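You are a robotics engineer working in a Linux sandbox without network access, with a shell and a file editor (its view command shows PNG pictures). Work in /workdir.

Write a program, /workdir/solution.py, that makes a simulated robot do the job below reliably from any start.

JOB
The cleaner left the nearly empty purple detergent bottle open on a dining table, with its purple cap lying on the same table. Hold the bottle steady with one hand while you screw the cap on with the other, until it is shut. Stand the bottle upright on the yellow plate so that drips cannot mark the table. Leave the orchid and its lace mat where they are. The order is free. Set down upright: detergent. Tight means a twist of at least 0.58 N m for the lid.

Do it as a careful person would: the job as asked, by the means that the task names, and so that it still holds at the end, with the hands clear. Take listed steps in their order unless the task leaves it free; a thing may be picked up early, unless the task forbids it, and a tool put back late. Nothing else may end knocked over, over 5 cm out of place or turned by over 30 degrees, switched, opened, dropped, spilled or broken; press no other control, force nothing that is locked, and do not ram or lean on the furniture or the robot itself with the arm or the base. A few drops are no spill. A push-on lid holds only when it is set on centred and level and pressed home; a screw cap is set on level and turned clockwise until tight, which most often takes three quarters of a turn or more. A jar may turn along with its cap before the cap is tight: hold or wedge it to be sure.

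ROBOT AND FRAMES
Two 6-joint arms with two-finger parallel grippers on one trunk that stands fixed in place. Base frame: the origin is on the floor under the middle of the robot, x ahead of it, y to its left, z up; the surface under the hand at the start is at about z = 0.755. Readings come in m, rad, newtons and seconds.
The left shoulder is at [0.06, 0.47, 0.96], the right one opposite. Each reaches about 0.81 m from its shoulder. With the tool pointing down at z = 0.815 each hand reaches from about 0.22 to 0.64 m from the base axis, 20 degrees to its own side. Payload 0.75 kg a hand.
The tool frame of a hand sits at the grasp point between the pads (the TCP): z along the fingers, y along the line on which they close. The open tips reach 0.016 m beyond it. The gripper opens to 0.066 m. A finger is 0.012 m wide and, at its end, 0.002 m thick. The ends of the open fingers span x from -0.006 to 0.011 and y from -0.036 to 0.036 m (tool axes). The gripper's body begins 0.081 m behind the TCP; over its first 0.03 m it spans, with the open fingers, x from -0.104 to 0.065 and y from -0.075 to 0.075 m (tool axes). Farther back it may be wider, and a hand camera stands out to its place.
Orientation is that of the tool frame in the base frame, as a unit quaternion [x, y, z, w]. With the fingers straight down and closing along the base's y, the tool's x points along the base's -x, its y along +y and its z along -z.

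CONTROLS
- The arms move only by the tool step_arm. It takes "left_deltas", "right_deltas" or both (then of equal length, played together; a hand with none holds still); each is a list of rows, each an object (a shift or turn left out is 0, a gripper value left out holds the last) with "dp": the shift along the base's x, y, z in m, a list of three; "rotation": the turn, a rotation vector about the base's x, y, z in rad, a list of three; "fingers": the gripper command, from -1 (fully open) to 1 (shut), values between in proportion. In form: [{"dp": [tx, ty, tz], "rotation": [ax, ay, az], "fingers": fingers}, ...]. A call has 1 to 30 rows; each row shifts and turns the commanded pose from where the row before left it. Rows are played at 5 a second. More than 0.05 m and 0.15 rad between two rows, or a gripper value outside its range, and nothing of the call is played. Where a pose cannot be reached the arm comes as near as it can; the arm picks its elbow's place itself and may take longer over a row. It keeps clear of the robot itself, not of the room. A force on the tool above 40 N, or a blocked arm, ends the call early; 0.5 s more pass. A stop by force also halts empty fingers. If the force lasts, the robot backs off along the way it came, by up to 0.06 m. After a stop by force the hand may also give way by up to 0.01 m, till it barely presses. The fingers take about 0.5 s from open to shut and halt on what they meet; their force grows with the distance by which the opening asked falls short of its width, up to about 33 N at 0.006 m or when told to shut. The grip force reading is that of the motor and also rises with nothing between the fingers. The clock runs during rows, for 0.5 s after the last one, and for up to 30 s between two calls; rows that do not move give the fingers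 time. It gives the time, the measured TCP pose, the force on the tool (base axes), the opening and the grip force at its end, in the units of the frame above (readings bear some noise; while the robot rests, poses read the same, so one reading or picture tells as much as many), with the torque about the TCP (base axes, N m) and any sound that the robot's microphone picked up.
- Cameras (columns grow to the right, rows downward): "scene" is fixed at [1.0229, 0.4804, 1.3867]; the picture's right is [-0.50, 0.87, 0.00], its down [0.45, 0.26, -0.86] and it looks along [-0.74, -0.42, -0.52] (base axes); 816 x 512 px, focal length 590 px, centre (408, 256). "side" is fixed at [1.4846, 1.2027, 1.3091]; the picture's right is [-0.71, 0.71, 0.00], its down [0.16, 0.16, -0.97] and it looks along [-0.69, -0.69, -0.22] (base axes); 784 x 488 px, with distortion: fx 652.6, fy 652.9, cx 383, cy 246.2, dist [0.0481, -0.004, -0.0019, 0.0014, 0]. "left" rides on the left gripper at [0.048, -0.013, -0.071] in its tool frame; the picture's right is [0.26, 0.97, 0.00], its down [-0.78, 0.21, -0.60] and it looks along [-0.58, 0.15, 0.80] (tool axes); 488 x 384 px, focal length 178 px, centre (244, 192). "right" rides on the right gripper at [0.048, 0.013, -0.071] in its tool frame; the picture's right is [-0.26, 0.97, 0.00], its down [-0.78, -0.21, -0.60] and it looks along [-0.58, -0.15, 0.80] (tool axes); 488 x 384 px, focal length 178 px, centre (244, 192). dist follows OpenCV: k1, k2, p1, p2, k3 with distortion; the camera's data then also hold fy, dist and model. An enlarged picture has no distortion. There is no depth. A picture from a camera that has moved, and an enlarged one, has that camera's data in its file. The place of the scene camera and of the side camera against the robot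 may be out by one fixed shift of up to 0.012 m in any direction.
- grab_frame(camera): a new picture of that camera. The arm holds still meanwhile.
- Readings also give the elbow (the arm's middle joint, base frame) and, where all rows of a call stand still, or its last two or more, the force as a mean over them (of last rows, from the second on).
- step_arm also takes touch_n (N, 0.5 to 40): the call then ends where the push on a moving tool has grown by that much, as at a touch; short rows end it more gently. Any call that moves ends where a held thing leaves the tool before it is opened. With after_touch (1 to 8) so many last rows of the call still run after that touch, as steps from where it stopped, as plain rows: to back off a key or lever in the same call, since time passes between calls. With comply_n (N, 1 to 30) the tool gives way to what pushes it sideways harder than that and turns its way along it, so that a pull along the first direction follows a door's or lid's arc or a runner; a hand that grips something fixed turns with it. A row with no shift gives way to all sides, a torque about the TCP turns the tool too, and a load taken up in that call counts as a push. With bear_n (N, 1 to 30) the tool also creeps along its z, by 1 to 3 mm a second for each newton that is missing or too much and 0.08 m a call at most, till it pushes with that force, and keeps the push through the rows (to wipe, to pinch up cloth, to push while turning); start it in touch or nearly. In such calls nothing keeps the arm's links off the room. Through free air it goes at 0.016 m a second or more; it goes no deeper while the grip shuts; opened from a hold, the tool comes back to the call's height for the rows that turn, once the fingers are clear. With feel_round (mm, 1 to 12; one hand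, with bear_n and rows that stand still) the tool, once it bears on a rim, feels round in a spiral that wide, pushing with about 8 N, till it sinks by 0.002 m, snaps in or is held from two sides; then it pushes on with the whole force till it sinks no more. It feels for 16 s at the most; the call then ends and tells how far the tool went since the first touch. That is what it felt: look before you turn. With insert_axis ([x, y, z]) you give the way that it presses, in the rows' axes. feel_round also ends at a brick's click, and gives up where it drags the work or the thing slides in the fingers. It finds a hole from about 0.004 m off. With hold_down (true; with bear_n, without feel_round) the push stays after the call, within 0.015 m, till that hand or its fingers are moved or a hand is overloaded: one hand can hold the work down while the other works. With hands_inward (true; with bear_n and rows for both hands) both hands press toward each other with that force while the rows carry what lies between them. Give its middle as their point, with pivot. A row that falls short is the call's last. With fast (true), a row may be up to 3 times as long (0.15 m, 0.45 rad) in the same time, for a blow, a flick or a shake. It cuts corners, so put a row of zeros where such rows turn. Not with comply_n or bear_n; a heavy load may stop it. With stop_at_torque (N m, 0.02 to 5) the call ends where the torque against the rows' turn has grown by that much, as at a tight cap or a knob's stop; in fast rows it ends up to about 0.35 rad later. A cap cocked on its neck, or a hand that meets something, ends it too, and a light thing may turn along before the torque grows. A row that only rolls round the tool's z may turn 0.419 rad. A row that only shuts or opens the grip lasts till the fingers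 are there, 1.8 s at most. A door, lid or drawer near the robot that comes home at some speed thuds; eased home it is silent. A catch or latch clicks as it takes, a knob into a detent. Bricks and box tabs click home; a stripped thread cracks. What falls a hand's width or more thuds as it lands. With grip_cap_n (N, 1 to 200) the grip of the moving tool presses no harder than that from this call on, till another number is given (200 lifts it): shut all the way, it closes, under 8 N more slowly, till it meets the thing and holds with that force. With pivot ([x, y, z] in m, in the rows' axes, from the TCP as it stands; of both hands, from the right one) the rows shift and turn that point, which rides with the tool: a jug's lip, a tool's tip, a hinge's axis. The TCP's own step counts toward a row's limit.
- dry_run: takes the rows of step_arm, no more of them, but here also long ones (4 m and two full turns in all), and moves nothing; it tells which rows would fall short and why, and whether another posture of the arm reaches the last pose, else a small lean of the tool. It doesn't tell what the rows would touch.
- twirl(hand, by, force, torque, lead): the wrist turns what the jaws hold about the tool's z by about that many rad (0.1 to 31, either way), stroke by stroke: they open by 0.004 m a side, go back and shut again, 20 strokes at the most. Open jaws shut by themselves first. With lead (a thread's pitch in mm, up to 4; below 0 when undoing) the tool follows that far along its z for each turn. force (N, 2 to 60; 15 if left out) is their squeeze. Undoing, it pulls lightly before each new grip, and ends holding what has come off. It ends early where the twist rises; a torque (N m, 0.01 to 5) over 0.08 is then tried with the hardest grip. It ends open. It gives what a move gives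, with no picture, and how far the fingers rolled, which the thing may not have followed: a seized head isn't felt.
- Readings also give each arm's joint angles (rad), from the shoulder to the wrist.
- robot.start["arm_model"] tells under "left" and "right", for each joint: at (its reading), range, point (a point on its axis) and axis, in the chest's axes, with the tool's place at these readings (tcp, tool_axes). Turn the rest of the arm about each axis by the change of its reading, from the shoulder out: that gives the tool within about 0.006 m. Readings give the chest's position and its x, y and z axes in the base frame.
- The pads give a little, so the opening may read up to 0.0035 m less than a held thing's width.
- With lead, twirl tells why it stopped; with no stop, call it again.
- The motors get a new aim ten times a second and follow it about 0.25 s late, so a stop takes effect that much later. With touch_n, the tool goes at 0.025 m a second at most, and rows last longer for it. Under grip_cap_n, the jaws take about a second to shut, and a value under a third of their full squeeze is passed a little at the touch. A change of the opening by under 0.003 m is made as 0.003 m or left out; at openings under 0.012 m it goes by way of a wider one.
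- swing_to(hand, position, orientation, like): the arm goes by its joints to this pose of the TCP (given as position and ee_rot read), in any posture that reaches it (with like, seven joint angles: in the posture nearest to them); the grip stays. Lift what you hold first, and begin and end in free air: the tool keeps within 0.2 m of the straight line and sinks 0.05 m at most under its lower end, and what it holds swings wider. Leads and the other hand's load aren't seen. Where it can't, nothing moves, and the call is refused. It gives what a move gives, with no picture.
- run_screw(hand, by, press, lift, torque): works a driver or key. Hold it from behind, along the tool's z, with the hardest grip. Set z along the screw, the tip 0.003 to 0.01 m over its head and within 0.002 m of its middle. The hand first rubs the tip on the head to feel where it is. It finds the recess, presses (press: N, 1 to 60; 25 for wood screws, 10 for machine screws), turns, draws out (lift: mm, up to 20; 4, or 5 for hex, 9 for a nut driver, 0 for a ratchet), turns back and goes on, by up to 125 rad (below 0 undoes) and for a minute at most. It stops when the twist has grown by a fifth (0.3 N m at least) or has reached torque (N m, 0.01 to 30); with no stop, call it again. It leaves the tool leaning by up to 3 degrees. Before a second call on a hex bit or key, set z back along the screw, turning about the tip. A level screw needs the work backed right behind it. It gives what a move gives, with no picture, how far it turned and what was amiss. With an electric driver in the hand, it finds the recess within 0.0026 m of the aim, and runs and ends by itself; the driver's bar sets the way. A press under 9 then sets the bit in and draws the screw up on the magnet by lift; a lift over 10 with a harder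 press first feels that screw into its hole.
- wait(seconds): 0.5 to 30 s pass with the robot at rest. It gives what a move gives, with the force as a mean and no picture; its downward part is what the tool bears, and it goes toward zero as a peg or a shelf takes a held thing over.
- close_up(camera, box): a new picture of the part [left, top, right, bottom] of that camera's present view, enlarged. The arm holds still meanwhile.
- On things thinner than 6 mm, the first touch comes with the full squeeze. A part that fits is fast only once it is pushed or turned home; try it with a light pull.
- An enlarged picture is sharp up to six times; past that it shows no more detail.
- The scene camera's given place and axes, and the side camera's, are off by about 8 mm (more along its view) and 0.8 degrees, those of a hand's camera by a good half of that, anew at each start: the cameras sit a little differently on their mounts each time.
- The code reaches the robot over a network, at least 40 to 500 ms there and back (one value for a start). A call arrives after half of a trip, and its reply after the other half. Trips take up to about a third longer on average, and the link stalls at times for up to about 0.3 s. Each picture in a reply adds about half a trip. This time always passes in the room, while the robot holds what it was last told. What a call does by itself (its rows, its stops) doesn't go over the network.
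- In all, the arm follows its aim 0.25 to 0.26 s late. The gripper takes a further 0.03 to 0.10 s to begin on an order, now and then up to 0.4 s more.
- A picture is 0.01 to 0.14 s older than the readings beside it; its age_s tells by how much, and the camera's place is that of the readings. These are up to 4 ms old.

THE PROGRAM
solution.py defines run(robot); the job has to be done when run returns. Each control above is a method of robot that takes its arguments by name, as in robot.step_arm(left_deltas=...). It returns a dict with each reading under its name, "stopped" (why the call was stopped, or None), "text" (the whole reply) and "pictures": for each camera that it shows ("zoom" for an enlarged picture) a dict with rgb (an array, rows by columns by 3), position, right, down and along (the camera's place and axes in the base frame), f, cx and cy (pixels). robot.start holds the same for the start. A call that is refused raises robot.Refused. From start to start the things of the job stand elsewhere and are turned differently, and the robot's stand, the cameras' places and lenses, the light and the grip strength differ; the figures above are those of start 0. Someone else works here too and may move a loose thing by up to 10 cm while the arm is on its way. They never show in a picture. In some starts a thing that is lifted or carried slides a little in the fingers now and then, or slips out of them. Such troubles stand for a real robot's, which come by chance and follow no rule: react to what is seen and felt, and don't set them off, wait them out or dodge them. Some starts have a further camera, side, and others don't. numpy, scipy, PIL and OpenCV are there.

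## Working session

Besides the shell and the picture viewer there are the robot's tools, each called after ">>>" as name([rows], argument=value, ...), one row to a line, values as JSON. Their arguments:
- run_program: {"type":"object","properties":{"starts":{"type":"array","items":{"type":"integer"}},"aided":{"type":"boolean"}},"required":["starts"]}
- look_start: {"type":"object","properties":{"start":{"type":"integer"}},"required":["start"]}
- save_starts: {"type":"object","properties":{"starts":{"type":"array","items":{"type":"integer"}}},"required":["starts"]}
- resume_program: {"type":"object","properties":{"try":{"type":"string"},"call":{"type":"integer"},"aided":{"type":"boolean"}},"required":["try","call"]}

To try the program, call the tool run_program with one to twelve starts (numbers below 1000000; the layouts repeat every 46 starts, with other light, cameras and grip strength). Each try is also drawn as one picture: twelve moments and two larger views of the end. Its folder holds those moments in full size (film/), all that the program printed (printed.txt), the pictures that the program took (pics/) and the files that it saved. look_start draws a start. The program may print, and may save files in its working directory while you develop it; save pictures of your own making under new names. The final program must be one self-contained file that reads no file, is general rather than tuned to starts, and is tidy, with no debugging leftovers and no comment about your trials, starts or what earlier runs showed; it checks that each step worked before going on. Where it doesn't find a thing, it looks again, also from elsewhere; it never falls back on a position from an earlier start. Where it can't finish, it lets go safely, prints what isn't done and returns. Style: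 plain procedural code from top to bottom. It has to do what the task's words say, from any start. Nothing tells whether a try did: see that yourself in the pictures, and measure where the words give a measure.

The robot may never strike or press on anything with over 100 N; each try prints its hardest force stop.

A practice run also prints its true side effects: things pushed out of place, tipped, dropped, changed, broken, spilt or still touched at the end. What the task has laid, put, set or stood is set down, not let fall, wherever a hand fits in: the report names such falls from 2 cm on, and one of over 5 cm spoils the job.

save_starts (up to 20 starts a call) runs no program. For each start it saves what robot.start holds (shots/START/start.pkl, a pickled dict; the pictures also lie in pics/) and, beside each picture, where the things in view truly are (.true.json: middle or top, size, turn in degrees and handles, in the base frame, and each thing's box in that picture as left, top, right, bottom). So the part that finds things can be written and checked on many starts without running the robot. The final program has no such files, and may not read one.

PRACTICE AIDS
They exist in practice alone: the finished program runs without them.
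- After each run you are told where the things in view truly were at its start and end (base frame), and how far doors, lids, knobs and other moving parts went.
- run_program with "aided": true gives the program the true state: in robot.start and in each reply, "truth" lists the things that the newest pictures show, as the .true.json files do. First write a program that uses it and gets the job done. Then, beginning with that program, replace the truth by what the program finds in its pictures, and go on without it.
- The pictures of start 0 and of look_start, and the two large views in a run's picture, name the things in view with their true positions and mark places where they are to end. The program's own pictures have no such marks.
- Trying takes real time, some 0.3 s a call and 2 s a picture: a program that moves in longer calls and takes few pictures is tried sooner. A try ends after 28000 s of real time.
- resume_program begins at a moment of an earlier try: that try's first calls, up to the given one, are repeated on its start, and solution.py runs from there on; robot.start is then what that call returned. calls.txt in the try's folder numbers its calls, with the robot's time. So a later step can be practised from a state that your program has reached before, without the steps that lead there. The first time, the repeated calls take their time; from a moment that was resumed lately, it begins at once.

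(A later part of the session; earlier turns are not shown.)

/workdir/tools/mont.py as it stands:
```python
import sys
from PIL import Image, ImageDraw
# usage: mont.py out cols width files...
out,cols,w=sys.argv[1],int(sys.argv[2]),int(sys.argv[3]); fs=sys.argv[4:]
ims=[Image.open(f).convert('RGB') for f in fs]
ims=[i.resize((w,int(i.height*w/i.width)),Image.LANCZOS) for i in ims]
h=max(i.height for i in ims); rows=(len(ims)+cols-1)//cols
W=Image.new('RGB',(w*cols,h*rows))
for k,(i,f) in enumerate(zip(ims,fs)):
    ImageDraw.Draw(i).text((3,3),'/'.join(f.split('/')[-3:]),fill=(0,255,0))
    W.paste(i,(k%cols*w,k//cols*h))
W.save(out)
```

```bash
cd /workdir && cat src/50_steps.py src/60_run.py
```

```text
# ---------------------------------------------------------------- picking up and setting down

def passes_others(w, name, poses):
    """Whether a thing that is carried low through these poses keeps clear of the bottle and the cap."""
    if "cap" not in w["thing"]:
        return True
    pairs = [(T, w["thing"]["cap"]) if name == "bottle" else (w["thing"]["bottle"], T) for T in poses]
    offsets = np.array([apply(np.linalg.inv(bottle), cap[:3, 3])[:2] for bottle, cap in pairs])
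    room = np.linalg.norm(np.maximum(abs(offsets) - (0.05, 0.018), 0), axis=1) - 0.025 - CAP_WIDTH / 2
    return room.min() >= min(0.012, room[0] - 0.001)


def plan_carry(w, name, hands, height, goals):
    """The easiest grasp at this height on a thing's axis that can take it to one of the goals.

    goals holds (cost, pose) pairs. Returns the hand, the tool's pose in the thing's frame and the
    goal, or None.
    """
    T, options = w["thing"][name], []
    others = [n for n in w["thing"] if n not in (name, "plate")]
    for hand, tilt, turn in product(hands, np.radians(np.arange(0, 51, 10)), YAWS - np.pi):
        start = backed(tool_pose(apply(T, (0, 0, height)), bearing(w, hand, T[:3, 3]) + turn, tilt), PAD)
        grip = np.linalg.inv(T) @ start
        ease = min(comfort(w, hand, P) for P in (backed(start, HOVER), raised(start, LIFT)))
        if ease > 0 and clearance(w, hand, [start, backed(start, HOVER)], others) > 0.009:
            for cost, goal in goals:
                least = min(ease, comfort(w, hand, raised(goal @ grip, HOVER)))
                spin = abs(wrap(yaw_of(goal) - yaw_of(T)))
                cost += tilt + 0.1 * abs(turn) + (0.05 + 0.5 * tilt) * spin - 2 * min(least, 0.2)
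                options += [(cost, hand, grip, goal)] if least > 0 else []
    for _, hand, grip, goal in sorted(options, key=lambda option: option[0])[:300]:
        way = path(w, hand, raised(T @ grip, LIFT), raised(goal @ grip, LIFT), 0.02)
        if (min(comfort(w, hand, P) for P in way) > 0 and clearance(w, hand, way, others) > 0.009
                and passes_others(w, name, [P @ np.linalg.inv(grip) for P in way])
                and route(w, hand, backed(T @ grip, HOVER))):
            return hand, grip, goal
    return None


def reach_for(w, hand, name, grip):
    """Bring the open fingers round a thing, by sight. False if it has moved or the hand is stopped."""
    planned = w["thing"][name]
    if not travel(w, hand, backed(planned @ grip, HOVER)):
        return False
    for distance in (HOVER, 0.7 * HOVER):
        settle(w, hand, backed(w["thing"][name] @ grip, distance), 0.003)
        look(w)
        if name not in w["seen"] or hand not in w["sighted"] or gap(w["thing"][name], planned) > 0.012:
            return False
    target = w["thing"][name] @ grip
    settle(w, hand, backed(target, 0.6 * HOVER), 0.0015)
    return move(w, hand, [target], SLOW_PACE) and settle(w, hand, target, 0.002) < 0.004


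def pinch(w, hand, width):
    """Shut the fingers. True if they hold something of this width."""
    return abs(set_fingers(w, hand, 0) + 0.001 - width) < 0.004


def pick(w, hand, name, grip):
    """Take hold of a thing by its cap or neck. True if it is held."""
    width = NECK_WIDTH if name == "bottle" and "cap" in w["shape"] else CAP_WIDTH
    if reach_for(w, hand, name, grip) and pinch(w, hand, width):
        w["held"][name] = hand, np.linalg.inv(true_tool(w, hand)) @ w["thing"][name]
    return name in w["held"]


def let_go(w, hand):
    """Open the fingers and draw the hand back along them until it is clear of the things."""
    w["held"] = {name: hold for name, hold in w["held"].items() if hold[0] != hand}
    set_fingers(w, hand, OPENING)
    target = backed(true_tool(w, hand), HOVER + 0.005)
    for _ in range(3):
        if clearance(w, hand, [true_tool(w, hand)], w["thing"]) < 0.015:
            move(w, hand, [target], CARRY_PACE)


def withdraw(w, hand):
    """Bring a hand, open and empty, to its waiting place."""
    if w["now"][hand + "_width"] < OPENING - 0.004:
        let_go(w, hand)
    for _ in range(3):
        if np.linalg.norm(true_tool(w, hand)[:3, 3] - WATCH[hand][0]) > 0.04:
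            travel(w, hand, watch_pose(w, hand))


def tool_for(w, name, T):
    """The pose of the holding hand that puts a thing at T."""
    return T @ np.linalg.inv(w["held"][name][1])


def lift(w, name, height):
    """Raise a held thing straight up to a height; the joints' friction eats part of each move."""
    start = w["thing"].get(name)
    for _ in range(4):
        if name in w["held"] and w["thing"][name][2, 3] < height - 0.007:
            move(w, w["held"][name][0], [tool_for(w, name, raised(start, height - start[2, 3]))], CARRY_PACE)
    return name in w["held"]


def set_down(w, name, goal):
    """Lower a held thing on to goal until it bears there."""
    hand = w["held"][name][0]
    settle(w, hand, tool_for(w, name, raised(goal, 0.012)), 0.002)
    for _ in range(4):
        if name in w["held"] and w["thing"][name][2, 3] > goal[2, 3] + 0.001:
            play(w, hand, [{}] * 8, bear_n=2, insert_axis=[0, 0, -1])
    if name in w["held"]:
        w["thing"][name] = standing(*w["thing"][name][:2, 3], yaw_of(w["thing"][name]), goal[2, 3])


def carry(w, name, hand, grip, goal):
    """Pick a thing up, carry it low in short stretches with a look after each, and set it down at goal.

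    A goal on the plate follows the plate.
    """
    withdraw(w, HANDS[hand == "left"])
    plated = gap(goal, w["thing"]["plate"]) < 0.01
    height = goal[2, 3] + LIFT
    if pick(w, hand, name, grip):
        for _ in range(14):
            if not lift(w, name, height):
                break
            look(w)
            T = w["thing"][name]
            goal = on_plate(w, yaw_of(goal)) if plated else goal
            if gap(T, goal) < 0.012 and abs(wrap(yaw_of(T) - yaw_of(goal))) < 0.15:
                break
            if T[2, 3] > height - 0.01:
                ends = [tool_for(w, name, standing(*P[:2, 3], yaw_of(P), height)) for P in (T, goal)]
                move(w, hand, [path(w, hand, *ends, 0.01)[:10][-1]], CARRY_PACE)
        if name in w["held"]:
            set_down(w, name, goal)
    let_go(w, hand)


# ---------------------------------------------------------------- getting ready

def wake(robot):
    """Bring the hands to their waiting places, calibrate the cameras and find the things."""
    start = robot.start
    w = {"robot": robot, "now": start, "shape": dict(SHAPES), "thing": {}, "held": {},
         "error": {eye: np.zeros(6) for eye in EYES}, "told_mount": {"scene": np.eye(4)}, "shoulder": {},
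         "seen": set(), "sighted": set(), "turned": 0.0, "tight": False}
    for hand in HANDS:
        camera = reported_camera(start["pictures"][hand])
        w["told_mount"][hand] = np.linalg.inv(read_tool(w, hand)) @ camera
        w["shoulder"][hand] = np.add(start["chest position"], start["arm_model"][hand]["point"][1])
    w["mount"] = dict(w["told_mount"])
    first = {hand: make_view(w, hand, start["pictures"][hand]) for hand in HANDS}
    for hand in ("right", "left"):
        move(w, hand, [watch_pose(w, hand)])
    calibrate(w, first)
    return w


def find_things(w):
    """Look, if need be also from elsewhere. True if the places of all things are known."""
    look(w)
    for shift in (0, 0.12, -0.12):
        if w["seen"] != set(w["shape"]):
            for hand in HANDS:
                if w["now"][hand + "_width"] > OPENING - 0.004:
                    travel(w, hand, watch_pose(w, hand, shift))
            look(w)
    if "plate" in w["thing"]:                   # the table is known to reach this far toward the robot
        w.setdefault("near_x", w["thing"]["plate"][0, 3] - 0.11)
    return len(w["thing"]) == len(w["shape"])


def on_plate(w, yaw):
    return standing(*w["thing"]["plate"][:2, 3], yaw, TABLE_Z + PLATE_FLOOR)


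def free_spots(w, name):
    """Places on the table with room for a thing."""
    radius = {"bottle": 0.075, "cap": 0.045, "plate": PLATE_RADIUS}
    spots = [standing(w["near_x"] + x, y) for x in (0, 0.06, 0.12) for y in np.arange(-0.1, 0.31, 0.05)]
    return [T for T in spots if all(gap(T, P) > radius[name] + radius[other] + 0.01
                                    for other, P in w["thing"].items() if other != name)]


def handle_grip():
    return backed(tool_pose(HANDLE_AT, np.pi, np.pi / 2 - 0.25), PAD - 0.004)


def work_ease(w, T):
    """How well a bottle at T suits the right hand at its handle and the left hand over its neck."""
    over = tool_pose(apply(T, (0, 0, NECK_TOP + 0.06)), bearing(w, "left", T[:3, 3]))
    return min(comfort(w, "left", over), comfort(w, "right", T @ handle_grip()),
               10 * (gap(T, w["thing"]["plate"]) - PLATE_RADIUS - 0.07))


def work_place(w):
    spots = product(w["near_x"] + np.arange(0, 0.08, 0.01), np.arange(-0.05, 0.25, 0.01))
    return max((standing(x, y, WORK_YAW) for x, y in spots), key=lambda T: work_ease(w, T))


def at_work_place(w):
    bottle, place = w["thing"]["bottle"], work_place(w)
    return gap(bottle, place) < 0.015 and abs(wrap(yaw_of(bottle) - WORK_YAW)) < 0.3


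def upright_grip(w, cap):
    """The left tool's pose, in the frame of a cap at this pose, for a grasp from straight above.

    None if that is out of reach, or if the cap is in the bottle's way.
    """
    if gap(cap, work_place(w)) > 0.15:
        for turn in sorted(YAWS - np.pi, key=abs)[:13]:
            tool = backed(tool_pose(apply(cap, (0, 0, CAP_GRIP)), bearing(w, "left", cap[:3, 3]) + turn), PAD)
            way = [raised(tool, height) for height in np.arange(0, 0.21, 0.05)]
            if min(comfort(w, "left", P) for P in way) > 0 and clearance(w, "left", way, ["bottle"]) > 0.009:
                return np.linalg.inv(cap) @ tool
    return None


def stage_cap(w):
    """Move the cap to where it can be taken from straight above: on the plate, if that is in reach."""
    for spots in ([on_plate(w, 0)], free_spots(w, "cap")):
        goals = [(0, T @ pose(turn=yaw * UP)) for T in spots if upright_grip(w, T) is not None for yaw in YAWS]
        plan = plan_carry(w, "cap", ["left"], CAP_GRIP, goals)
        if plan:
            return carry(w, "cap", *plan)
    return bring_bottle(w)


def bring_bottle(w):
    """Stand the bottle where both hands reach it, its handle toward the right hand."""
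    withdraw(w, "right")
    place = work_place(w)
    goals = [(1.5 * min(abs(yaw), 0.6) + 0.1 * abs(yaw), place @ pose(turn=yaw * UP)) for yaw in YAWS - np.pi]
    plan = plan_carry(w, "bottle", HANDS, NECK_GRIP, goals)
    if plan:
        carry(w, "bottle", *plan)


def hold_bottle(w):
    withdraw(w, "left")
    if not (reach_for(w, "right", "bottle", handle_grip()) and pinch(w, "right", HANDLE_WIDTH)):
        let_go(w, "right")


def is_steadied(w):
    return abs(w["now"]["right_width"] - HANDLE_WIDTH) < 0.005


# ---------------------------------------------------------------- the cap

def cap_offset(w):
    """The cap's foot in the bottle's frame, and how far the cap leans against the bottle."""
    T = np.linalg.inv(w["thing"]["bottle"]) @ w["thing"]["cap"]
    return T[:3, 3], lean_of(T)


def over_neck(w, height):
    """The left tool's pose that holds the cap this high over the neck, on a slope that ends on its axis.

    Down that slope each joint keeps turning one way, so its friction does not put the hand off.
    """
    bottle = w["thing"]["bottle"]
    heading = bearing(w, "left", bottle[:3, 3])
    spin = heading - yaw_of(true_tool(w, "left") @ FINGERS_DOWN) + yaw_of(w["thing"]["cap"]) - yaw_of(bottle)
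    aside = apply(pose(turn=heading * UP), (0.35, 0.3, 0)) * (height - 0.004)
    return tool_for(w, "cap", pose(aside) @ bottle @ pose((0, 0, NECK_TOP + height), spin * UP))


def line_up(w):
    """Bring the held cap just over the neck, by sight. True if it is centred and level there."""
    if not (lift(w, "cap", TABLE_Z + NECK_TOP + 0.035) and move(w, "left", [over_neck(w, 0.04)], CARRY_PACE)):
        return False
    for step in range(16):
        height = cap_offset(w)[0][2] - NECK_TOP
        if step == 0 or height < 0.016:
            look_closely(w)
        foot, lean = cap_offset(w)
        height = foot[2] - NECK_TOP
        if height < 0.006:
            return np.linalg.norm(foot[:2]) < 0.0018 and lean < 0.035 and {"bottle", "cap"} <= w["seen"]
        if not move(w, "left", [over_neck(w, max(0.65 * height, height - 0.012, 0.004))], SLOW_PACE):
            break
    return False


def seat(w):
    """Press the cap down the neck, feeling round where it catches. True if it sits low and level."""
    for _ in range(4):
        before = cap_offset(w)[0][2]
        play(w, "left", [{}] * 15, bear_n=5)
        if "cap" in w["held"] and cap_offset(w)[0][2] > max(before - 0.012, SEAT_Z + 0.007):
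            play(w, "left", [{}] * 15, bear_n=8, feel_round=3)
        if "cap" not in w["held"]:
            break
        look_closely(w)
        foot, lean = cap_offset(w)
        if lean > 0.1 or foot[2] < SEAT_Z + 0.005:
            return lean <= 0.1
    return False


def put_cap_on(w):
    """Fetch the cap and set it on the neck; from then on it counts as a part of the bottle."""
    home = w["thing"]["cap"]
    if pick(w, "left", "cap", upright_grip(w, home)):
        for _ in range(4):
            if "cap" in w["held"] and lean_of(w["held"]["cap"][1]) > np.pi - 0.12 and line_up(w) and seat(w):
                del w["held"]["cap"], w["thing"]["cap"], w["shape"]["cap"]
                w["shape"]["bottle"] = SHAPES["bottle"] + [SHAPES["cap"][0] + SEAT_Z * UP]
                return
    if "cap" in w["held"] and lift(w, "cap", TABLE_Z + NECK_TOP + 0.025):
        high = raised(home, w["thing"]["cap"][2, 3] - home[2, 3])
        move(w, "left", [tool_for(w, "cap", T) for T in (high, raised(home, LIFT))], CARRY_PACE)
    if "cap" in w["held"]:
        set_down(w, "cap", home)
    let_go(w, "left")


def wrist(w):
    """The left wrist's angle; it falls as the hand turns clockwise."""
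    return w["now"]["left_joint angles"][6]


def roll(w, angle, **options):
    """Turn the left hand clockwise about the direction of its fingers."""
    count = int(abs(angle) / 0.1) + 1
    turn = read_tool(w, "left")[:3, 2] * angle / count
    return play(w, "left", [row(np.r_[0, 0, 0, turn])] * count + [{}], **options)


def twist(w):
    """The clockwise twist of the left hand, as a mean of a few readings."""
    readings = []
    for _ in range(3):
        take_reply(w, w["robot"].wait(seconds=0.5))
        readings.append(-np.dot(w["now"]["left_torque"], read_tool(w, "left")[:3, 2]))
    return np.mean(readings)


def both_hold(w):
    return is_steadied(w) and abs(w["now"]["left_width"] - CAP_WIDTH) < 0.0035


def tighten(w):
    """Turn on in small steps while the twist grows, then take the strain off. True if it got tight."""
    felt = 0.0
    for step in range(18):
        if felt >= TIGHT or (felt < SNUG and step > 5) or wrist(w) < -WRIST_TURN or not both_hold(w):
            break
        roll(w, 0.06)
        felt = twist(w)
    tight = felt >= TIGHT and both_hold(w)
    for _ in range(10):
        if felt > SNUG:
            roll(w, -0.06)
            felt = twist(w)
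    return tight


def screw_cap(w):
    """Turn the cap by one stroke of the wrist, and tighten it if it comes home."""
    bottle = w["thing"]["bottle"]
    heading = bearing(w, "left", bottle[:3, 3]) + WRIST_TURN - 0.1
    grip = np.linalg.inv(bottle) @ backed(tool_pose(apply(bottle, (0, 0, SEAT_Z + CAP_GRIP)), heading), PAD)
    if both_hold(w) or (reach_for(w, "left", "bottle", grip) and pinch(w, "left", CAP_WIDTH)):
        for _ in range(6):
            room = wrist(w) + WRIST_TURN - 1.0          # the rest is kept for tightening
            if room < 0.1 or w["tight"] or not both_hold(w):
                break
            if not roll(w, min(room, 2.8), stop_at_torque=SNUG, bear_n=4) or twist(w) > SNUG:
                w["tight"] = tighten(w)
    let_go(w, "left")


# ---------------------------------------------------------------- the job

def stand_on_plate(w):
    withdraw(w, "right")
    look(w)
    plan = plan_carry(w, "bottle", HANDS, SEAT_Z + CAP_GRIP, [(0, on_plate(w, yaw)) for yaw in YAWS])
    if plan:
        carry(w, "bottle", *plan)


def is_on_plate(w):
    return ({"bottle", "plate"} <= w["seen"] and gap(w["thing"]["bottle"], w["thing"]["plate"]) < 0.015
            and lean_of(w["thing"]["bottle"]) < 0.1)


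def run(robot):
    w = wake(robot)
    for _ in range(20):
        if not find_things(w) or (w["tight"] and is_on_plate(w)):
            break
        if w["tight"]:
            stand_on_plate(w)
        elif "cap" in w["thing"] and upright_grip(w, w["thing"]["cap"]) is None:
            stage_cap(w)
        elif not is_steadied(w) and not at_work_place(w):
            bring_bottle(w)
        elif not is_steadied(w):
            hold_bottle(w)
        elif "cap" in w["thing"]:
            put_cap_on(w)
        else:
            screw_cap(w)
    for hand in HANDS:
        withdraw(w, hand)
    look(w)
    print("The cap is tight." if w["tight"] else "Not done: the cap is not screwed on tight.")
    print("The bottle stands on the plate." if is_on_plate(w) else "Not done: the bottle is not on the plate.")
```

```bash
cd /workdir && cat tools/dev.py tools/brief.sh tools/bad.sh tools/sub.py tools/lib.py; ls runs | tail -20
```

```text
# ================= dev only
import pickle, time, os
np.set_printoptions(precision=1, suppress=True, linewidth=220)
_NAME = {'laundry detergent': 'bottle', 'lid': 'cap', 'waffle plate': 'plate'}
_D = {'truth': {}, 'n': 0, 'calls': 0, 'pics': [], 'log': open('dev.txt', 'w')}
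def log(*a):
    print(*a, file=_D['log'], flush=True)
class Proxy:
    def __init__(s, r): s.r = r; s.start = r.start; s.Refused = r.Refused
    def __getattr__(s, k):
        def f(**kw):
            try:
                rep = getattr(s.r, k)(**kw)
            except Exception as e:
                log('   REFUSED', k, e); raise
            _D['calls'] += 1
            for t in rep.get('truth') or []:
                if t['name'] in _NAME: _D['truth'][_NAME[t['name']]] = t
            if k == 'wait':
                pass
            elif k not in ('grab_frame', 'close_up', 'dry_run'):
                h = kw.get('hand') or ('left' if 'left_deltas' in kw or k == 'wait' else 'right')
                rows = kw.get(h + '_deltas', [])
                log('   #%d' % _D['calls'], k, h, len(rows), np.sum([r.get('dp', [0, 0, 0]) for r in rows] + [[0, 0, 0]], axis=0) * 1000,
                    {a: b for a, b in kw.items() if 'deltas' not in a and a != 'hand'} or '', [r['fingers'] for r in rows if 'fingers' in r] or '',
                    't', rep['clock'], 'p', np.array(rep[h + '_position']) * 1000, 'F', np.array(rep[h + '_wrist_force']), 'M', rep[h + '_torque'], 'w', rep[h + '_width'], rep[h + '_grip_force'],
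                    'STOP ' + str(rep['stopped'])[:130] if rep['stopped'] else '')
                extra = [l for l in rep['text'].split('\n') if not l.startswith(('left_', 'right_', 'chest', 'clock', 'stopped')) and 'joints allow' not in l]
                if extra: log('      TEXT', ' | '.join(extra)[:700])
            else:
                _D['pics'].append(rep['pictures'])
            return rep
        return f
def overlay(w, view):
    im = view['rgb'].astype(np.uint8).copy(); im[view['hidden'] > 0] = im[view['hidden'] > 0] * 0.8 + (25, 0, 0)
    for n, P, N, off, found, sz in match_outlines(w, view, list(w['thing']), .0025):
        px = project(view, apply(np.linalg.inv(camera_of(w, view)) @ w['thing'][n], P))
        for a, o, f in zip(px, off, found):
            cv2.circle(im, tuple(np.round(a).astype(int)), 1 if im.shape[1] > 600 else 0, (0, 255, 0) if f and abs(o) < max(1, .0015 / sz) else (255, 0, 0), -1)
    return im
def report(w, views, tag):
    _D['n'] += 1
    log('LOOK', _D['n'], tag, 'seen', sorted(w['seen']), 'sighted', sorted(w['sighted']), 'held', list(w['held']),
        *[(v['eye'][0], ['%d:%.2f' % agreement(w, v, n) for n in w['thing']]) for v in views])
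    log('     err', *[(h[0], np.r_[w['error'][h][:3] * 1000, np.degrees(w['error'][h][3:])]) for h in HANDS])
    for n, T in w['thing'].items():
        t = _D['truth'].get(n); mid = apply(T, (0, 0, {'bottle': .114, 'cap': .02, 'plate': .007}[n]))
        log('     ', n, T[:3, 3] * 1000, 'yaw %.0f lean %.1f' % (np.degrees(yaw_of(T)), np.degrees(lean_of(T))),
            *(('| true', np.array(t['centre']) * 1000, 'off', (mid - t['centre']) * 1000, 'yaw', t['yaw'], 'tilt', t['tilt'], t['foot_top_z']) if t else ()))
    ims = [overlay(w, v) for v in views]
    ims = [cv2.resize(i, (i.shape[1] * 384 // i.shape[0], 384), interpolation=cv2.INTER_AREA) for i in ims]
    cv2.imwrite('look%02d.jpg' % _D['n'], np.hstack(ims)[..., ::-1], [1, 92])
def save(w, name):
    log('SAVE', name, 'after call', _D['calls'])
    pickle.dump({k: v for k, v in w.items() if k != 'robot'}, open(name + '.pkl', 'wb'))
def load(robot, path):
    w = pickle.load(open(path, 'rb')); w['robot'] = robot; return w
_look = look
def look(w, *a, **k):
    import inspect
    import copy
    before = copy.deepcopy({k: v for k, v in w.items() if k not in ('robot', 'now')}); before['now'] = {k: v for k, v in w['now'].items() if k != 'pictures'}
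    _D['pics'] = []
    views = _look(w, *a, **k)
    _D.setdefault('hist', []).append((before['now'], dict(w['error']), set(w['sighted']), list(w['held']))); pickle.dump(_D['hist'], open('hist.pkl', 'wb'))
    if w['seen'] != set(w['shape']) or len(w['sighted']) < 3: pickle.dump((before, _D['pics'], dict(_D['truth'])), open('bad%02d.pkl' % (_D['n'] + 1), 'wb'))
    report(w, views, inspect.stack()[1].function); return views
_plan = plan_carry
def plan_carry(w, name, *a):
    t = time.process_time(); p = _plan(w, name, *a)
    if p:
        G = w['thing'][name] @ p[1]
        log('PLAN', name, p[0], 'tilt %.0f' % np.degrees(np.pi - lean_of(G)), 'heading %.0f' % np.degrees(yaw_of(G @ FINGERS_DOWN)), 'goal', p[2][:3, 3] * 1000, '%.0f' % np.degrees(yaw_of(p[2])), '%.1fs' % (time.process_time() - t))
    else: log('PLAN', name, 'none')
    return p
def rel(w):
    d = np.linalg.inv(w['thing']['bottle']) @ w['thing']['cap']; R = w['thing']['bottle'][:3, :3]
    g = w['held']['cap'][1] if 'cap' in w['held'] else np.eye(4)
    log('   REL cap on neck', R @ (d[:3, 3] - (0, 0, NECK_TOP)) * 1000, 'lean', np.degrees(R @ (d[:3, 2] - UP))[:2], 'cap in hand', g[:3, 3] * 1000, np.degrees(g[:2, 2]), 'tool lean', np.degrees(-true_tool(w, 'left')[:2, 2]))

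def _wrap(name, after=None, saving=False):
    f = globals()[name]
    def g(w, *a, **k):
        if saving:
            _D['step'] = _D.get('step', 0) + 1; log('STEP', name); save(w, 's%02d_%s' % (_D['step'], name))
        out = f(w, *a, **k)
        if after: after(w, out)
        return out
    globals()[name] = g
for _n in ('stage_cap', 'bring_bottle', 'hold_bottle', 'put_cap_on', 'screw_cap', 'stand_on_plate'): _wrap(_n, saving=True)
for _n in ('reach_for', 'pinch', 'line_up', 'seat', 'tighten'): _wrap(_n, lambda w, out, n=_n: log('  RESULT', n, out))
def _tw(w, out):
    t = _D['truth']; log('      twist %.2f j7 %.2f' % (out, wrist(w)), 'right', w['now']['right_position'], w['now']['right_width'], 'cap', t.get('cap', {}).get('yaw'), 'bottle', t.get('bottle', {}).get('yaw'), t.get('bottle', {}).get('tilt'))
_wrap('twist', _tw)
_wrap('look_closely', lambda w, out: (rel(w) if 'cap' in w['thing'] else 0, report(w, out, 'zoom')))
_run = run
def run(robot):
    global wake
    if RESUME: wake = lambda robot: load(robot, RESUME)
    _run(Proxy(robot))
RESUME = None
#!/bin/bash
# usage: brief.sh run_dir  -- the main events of a try
grep -E "STEP|PLAN|RESULT|STOP|REL|twist|TEXT|REFUSED|SAVE" /workdir/runs/$1/dev.txt | sed -E 's/ +/ /g' | cut -c1-${2:-230}
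#!/bin/bash
# usage: bad.sh run_dir -- the looks in which something was not seen
cd /workdir/runs/$1; for f in bad*.pkl; do [ -f $f ] || continue; n=${f#bad}; n=${n%.pkl}; n=$((10#$n)); grep -A${2:-0} "^LOOK $n " dev.txt | sed -E "s/ +/ /g; s/'//g; s/array//g" | cut -c1-250; done
def sub(path, a, b):
    s=open(path).read(); assert s.count(a)==1, (path,a,s.count(a))
    open(path,'w').write(s.replace(a,b))
def subf(path, name, new):
    import re
    s=open(path).read()
    m=re.search(r'^def %s\(.*?(?=^\n\n(?:def |# ---|[A-Z_]+ = )|\Z)'%name, s, re.S|re.M); assert m,(path,name)
    open(path,'w').write(s[:m.start()]+new.strip('\n')+'\n'+s[m.end():])
B,V,S,A,C,R,D=['/workdir/'+p for p in ('src/10_base.py','src/20_vision.py','src/30_survey.py','src/40_arms.py','src/50_steps.py','src/60_run.py','tools/dev.py')]
import glob,pickle,json,sys,time
src=''.join(open(f).read() for f in sorted(glob.glob('/workdir/src/[0-9]*.py')))
exec(src)
np.set_printoptions(precision=1,suppress=True,linewidth=200)
class Fake:
    def __init__(s,start): s.start=start
def blank(start):
    w={'robot':Fake(start),'now':start,'thing':{},'held':{},'shape':dict(SHAPES)}
    eyes=list(start['pictures'])
    w['error']={e:np.zeros(6) for e in eyes}
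    w['told_mount']={e:np.linalg.inv(read_tool(w,e))@reported_camera(start['pictures'][e]) if e in HANDS else np.eye(4) for e in eyes}
    w['mount']=dict(w['told_mount']); return w
NAME={'laundry detergent':'bottle','lid':'cap','waffle plate':'plate'}
def truth(s):
    th={}
    for f in glob.glob(f'/workdir/shots/{s}/pics/*.true.json'):
        for t in json.load(open(f))['things']:
            if t['name'] in NAME: th[NAME[t['name']]]=t
    return th
def overlay(w,view,scale=1):
    im=view['rgb'].astype(np.uint8).copy(); im[view['hidden']>0]=im[view['hidden']>0]*0.7+(40,0,0)
    for n,P,N,off,found,sz in match_outlines(w,view,list(w['thing']),.002):
        px=project(view,apply(np.linalg.inv(camera_of(w,view))@w['thing'][n],P))
        for a,o,f in zip(px,off,found): cv2.circle(im,tuple(np.round(a).astype(int)),1 if im.shape[1]>600 else 0,(0,255,0) if f and abs(o)<max(1,.0012/sz) else (255,0,0),-1)
    return im
def sheet(ims,cols,path='/tmp/m.png',size=(488,384)):
    ims=[cv2.resize(i,size,interpolation=cv2.INTER_AREA) for i in ims]
    ims+=[ims[0]*0]*(-len(ims)%cols)
    cv2.imwrite(path,np.vstack([np.hstack(ims[i:i+cols]) for i in range(0,len(ims),cols)])[...,::-1])
003_start7
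003_start8
004_start0
004_start10
004_start14
005_start14
006_start0
006_start2
006_start9
007_start0
008_start0
009_start0
010_start0
011_start0
012_start0
013_start0
014_start0
015_start0
015_start2
015_start9
```

```bash
cd /workdir && tools/bad.sh 015_start0 4 | head -60; echo; tools/bad.sh 015_start2 0; echo; tools/bad.sh 015_start9 0; ls runs/015_start0 | head -100 | tr '\n' ' '
```

```text
LOOK 35 find_things seen [bottle, plate] sighted [] held [] (s, [181:0.04, 289:0.92]) (l, [312:0.36, 168:0.96]) (r, [85:1.00, 78:0.00])
 err (l, ([-10.3, 4.6, -0.8, 0.2, 1.8, -5.1])) (r, ([15.1, 2.4, 14.1, 6.4, 3.7, 14.7]))
 bottle [375.8 100.6 755.1] yaw -96 lean 0.1 | true [391. 93. 870.] off [-15.4 7.8 -0.9] yaw -113.0 tilt 2 [0.754, 0.986]
 plate [481.4 270.8 755.1] yaw -1 lean 0.2 | true [479. 270. 762.] off [2.4 0.9 0.1] yaw -135.0 tilt 0 [0.755, 0.77]
STEP stand_on_plate
LOOK 36 stand_on_plate seen [bottle, plate] sighted [left] held [] (s, [287:0.91, 189:0.07]) (l, [174:0.97, 302:0.91]) (r, [50:0.00, 146:0.00])
 err (l, ([-9.9, 7.7, 1.1, -0.5, 1.7, -4.8])) (r, ([15.1, 2.4, 14.1, 6.4, 3.7, 14.7]))
 plate [481.3 270.8 755. ] yaw -1 lean 0.2 | true [479. 270. 762.] off [2.3 0.8 0. ] yaw -135.0 tilt 0 [0.755, 0.77]
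 bottle [380.7 96.1 754.9] yaw -118 lean 0.0 | true [393. 90. 869.] off [-12.3 6.1 -0.1] yaw -113.0 tilt 0 [0.755, 0.983]
PLAN bottle left tilt 0 heading -49 goal [481.3 270.8 759. ] -120 0.2s
LOOK 37 reach_for seen [bottle, plate] sighted [left] held [] (s, [279:0.91, 181:0.08]) (l, [209:0.98, 324:0.85]) (r, [50:0.00, 143:0.00])
 err (l, ([-10.8, 8.7, 1.9, -1.1, 1.4, -4.5])) (r, ([15.1, 2.4, 14.1, 6.4, 3.7, 14.7]))
 plate [481.4 270.9 755.1] yaw -1 lean 0.2 | true [479. 270. 762.] off [2.4 0.9 0.1] yaw -135.0 tilt 0 [0.755, 0.77]
 bottle [382. 96.9 754.7] yaw -119 lean 0.0 | true [393. 90. 869.] off [-11. 6.8 -0.3] yaw -113.0 tilt 0 [0.755, 0.983]
 #244 step_arm left 5 [ 2.8 -0.7 -13.6] t 283.8 p [ 392.1 86.2 1017.4] F [-6.9 7.1 0.7] M [0.27, 0.13, 0.08] w 0.0657 0.0 
LOOK 38 reach_for seen [bottle, plate] sighted [left] held [] (s, [285:0.90, 176:0.10]) (l, [208:0.98, 376:0.84]) (r, [52:0.00, 149:0.00])
 err (l, ([-9.6, 7.5, 1.9, -1.2, 1.3, -3.8])) (r, ([15.1, 2.4, 14.1, 6.4, 3.7, 14.7]))
 plate [481.5 270.9 755.2] yaw -1 lean 0.2 | true [479. 270. 762.] off [2.4 0.9 0.2] yaw -135.0 tilt 0 [0.755, 0.77]
 bottle [383.4 96.1 754.7] yaw -119 lean 0.0 | true [393. 90. 869.] off [-9.5 6. -0.3] yaw -113.0 tilt 0 [0.755, 0.983]
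 #248 step_arm left 4 [ 0.8 1.7 -8.7] t 286.5 p [ 393.3 87.2 1007.3] F [ 3.6 -5.1 5.5] M [0.32, 0.2, 0.06] w 0.0657 0.0 
LOOK 39 carry seen [bottle, plate] sighted [left, scene] held [bottle] (s, [282:0.92, 161:0.57]) (l, [184:0.97, 329:0.88]) (r, [48:0.00, 136:0.00])
 err (l, ([-3.4, 2.4, -0.5, -0.6, 1.5, -2.3])) (r, ([15.1, 2.4, 14.1, 6.4, 3.7, 14.7]))
 plate [481.5 270.9 755.2] yaw -1 lean 0.2 | true [479. 270. 762.] off [2.5 0.9 0.2] yaw -135.0 tilt 0 [0.755, 0.77]
 bottle [390.3 91.3 790.4] yaw -117 lean 0.5 | true [394. 88. 907.] off [-3.7 2.4 -2.6] yaw -113.0 tilt 1 [0.792, 1.021]
 #257 step_arm left 9 [39.3 78.7 0.6] t 298.3 p [ 435.2 165.8 1003. ] F [ 20.2 -17. 2.5] M [0.38, 0.24, 0.06] w 0.0555 32.6 
LOOK 40 carry seen [bottle, plate] sighted [left, scene] held [bottle] (s, [244:0.99, 169:0.71]) (l, [159:1.00, 345:0.93]) (r, [62:0.00, 94:0.00])
 err (l, ([ 0.1, 2.7, 1.4, -1.2, 1.3, -2.2])) (r, ([15.1, 2.4, 14.1, 6.4, 3.7, 14.7]))
 plate [481.6 271. 755.2] yaw -1 lean 0.3 | true [479. 270. 762.] off [2.6 1. 0.2] yaw -135.0 tilt 0 [0.755, 0.77]
 bottle [431.3 168.8 786.3] yaw -118 lean 0.8 | true [433. 166. 900.] off [-0.1 2.2 0.3] yaw -114.0 tilt 1 [0.785, 1.015]
 #261 step_arm left 9 [34.7 77.7 4.7] t 301.9 p [ 469.1 242. 1007.9] F [ 18.8 -11. -0.3] M [0.23, 0.11, 0.05] w 0.0555 32.9 
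LOOK 41 carry seen [bottle, plate] sighted [left, scene] held [bottle] (s, [222:0.99, 189:0.78]) (l, [112:0.99, 343:0.92]) (r, [91:0.00, 64:0.00])
 err (l, ([ 1.4, 3. , 2. , -2. , 0.4, -1.4])) (r, ([15.1, 2.4, 14.1, 6.4, 3.7, 14.7]))
 plate [481.7 271.1 755.3] yaw -1 lean 0.3 | true [479. 270. 762.] off [2.7 1.1 0.3] yaw -135.0 tilt 0 [0.755, 0.77]
 bottle [470.6 239.1 792.1] yaw -118 lean 1.4 | true [469. 240. 905.] off [1.2 1.8 1.1] yaw -116.0 tilt 1 [0.789, 1.021]
 #265 step_arm left 4 [11.7 26.7 -1. ] t 304.6 p [ 479.3 266.9 1008.2] F [ 4.2 -2.4 -9.1] M [-0.25, -0.3, 0.01] w 0.0555 33.3 
LOOK 42 carry seen [bottle, plate] sighted [left, scene] held [bottle] (s, [215:1.00, 194:0.88]) (l, [116:0.98, 330:0.91]) (r, [92:0.00, 61:0.00])
 err (l, ([ 1.4, 2.9, 2. , -2.1, 0.1, -0.7])) (r, ([15.1, 2.4, 14.1, 6.4, 3.7, 14.7]))
 plate [481.8 271.1 755.4] yaw -1 lean 0.3 | true [479. 270. 762.] off [2.7 1.1 0.4] yaw -135.0 tilt 0 [0.755, 0.77]
 bottle [481.1 266.9 792.3] yaw -119 lean 0.6 | true [479. 266. 905.] off [1.6 2.1 1.3] yaw -118.0 tilt 1 [0.79, 1.02]
 #269 step_arm left 6 [ 1.3 1.4 -15.9] t 307.6 p [480.2 271.2 994.7] F [ 7.1 -2.8 -5.8] M [-0.17, -0.22, 0.01] w 0.0555 33.4 
LOOK 43 find_things seen [bottle, plate] sighted [left, scene] held [] (s, [217:1.00, 223:0.81]) (l, [139:0.99, 340:0.97]) (r, [93:0.00, 74:0.00])
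 err (l, ([ 2.2, 2.8, 1.9, -2.1, 0.2, -0.4])) (r, ([15.1, 2.4, 14.1, 6.4, 3.7, 14.7]))
 plate [481.8 271.1 755.4] yaw -1 lean 0.3 | true [479. 270. 762.] off [2.8 1.1 0.4] yaw -135.0 tilt 0 [0.755, 0.77]
 bottle [484.9 270.1 759.2] yaw -120 lean 0.0 | true [482. 268. 873.] off [2.8 2.2 0.2] yaw -118.0 tilt 0 [0.759, 0.987]
 #280 step_arm left 8 [-163.4 -2.5 52.2] t 324.4 p [ 321.1 267.9 1086.6] F [10.3 -6.5 6.5] M [0.33, 0.3, -0.08] w 0.0656 0.0 
LOOK 44 run seen [bottle, plate] sighted [left, scene] held [] (s, [217:1.00, 257:0.72]) (l, [79:0.99, 267:0.83]) (r, [93:0.00, 78:0.00])
 err (l, ([ 1.8, 4.7, 0.5, -2. , 0.4, 0.3])) (r, ([15.1, 2.4, 14.1, 6.4, 3.7, 14.7]))
 plate [481.8 271.1 755.3] yaw -1 lean 0.3 | true [479. 270. 762.] off [2.8 1.1 0.3] yaw -135.0 tilt 0 [0.755, 0.77]
 bottle [484.4 270.1 759.4] yaw -120 lean 0.1 | true [482. 268. 873.] off [2.3 2.2 0.3] yaw -118.0 tilt 0 [0.759, 0.987]

LOOK 15 carry seen [bottle, cap, plate] sighted [right, scene] held [bottle] (s, [134:0.51, 82:0.99, 201:1.00]) (l, [230:0.58, 0:0.00, 0:0.00]) (r, [89:0.73, 0:0.00, 35:0.69])
LOOK 35 find_things seen [bottle, plate] sighted [left, scene] held [] (s, [123:0.64, 221:0.99]) (l, [347:0.93, 0:0.00]) (r, [146:0.38, 62:0.58])
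LOOK 36 reach_for seen [bottle, plate] sighted [left, scene] held [] (s, [156:0.62, 219:0.99]) (l, [327:0.94, 139:1.00]) (r, [153:0.33, 76:0.53])
LOOK 37 reach_for seen [bottle, plate] sighted [left, scene] held [] (s, [164:0.60, 220:1.00]) (l, [359:0.98, 137:1.00]) (r, [127:0.34, 76:0.49])

LOOK 36 find_things seen [bottle, plate] sighted [right, scene] held [] (s, [174:0.10, 309:1.00]) (l, [315:0.34, 168:0.96]) (r, [141:0.67, 0:0.00])
bad35.pkl bad36.pkl bad37.pkl bad38.pkl bad39.pkl bad40.pkl bad41.pkl bad42.pkl bad43.pkl bad44.pkl calls.txt dev.txt film film.png hist.pkl look01.jpg look02.jpg look03.jpg look04.jpg look05.jpg look06.jpg look07.jpg look08.jpg look09.jpg look10.jpg look11.jpg look12.jpg look13.jpg look14.jpg look15.jpg look16.jpg look17.jpg look18.jpg look19.jpg look20.jpg look21.jpg look22.jpg look23.jpg look24.jpg look25.jpg look26.jpg look27.jpg look28.jpg look29.jpg look30.jpg look31.jpg look32.jpg look33.jpg look34.jpg look35.jpg look36.jpg look37.jpg look38.jpg look39.jpg look40.jpg look41.jpg look42.jpg look43.jpg look44.jpg pics printed.txt s01_stage_cap.pkl s02_bring_bottle.pkl s03_hold_bottle.pkl s04_put_cap_on.pkl s05_screw_cap.pkl s06_screw_cap.pkl s07_stand_on_plate.pkl solution.py 
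```

```bash
cd /workdir && python3 tools/mont.py /tmp/m.png 1 1500 runs/015_start0/look34.jpg runs/015_start0/look35.jpg runs/015_start0/look36.jpg runs/015_start0/look37.jpg
```

```text
(no output)
```

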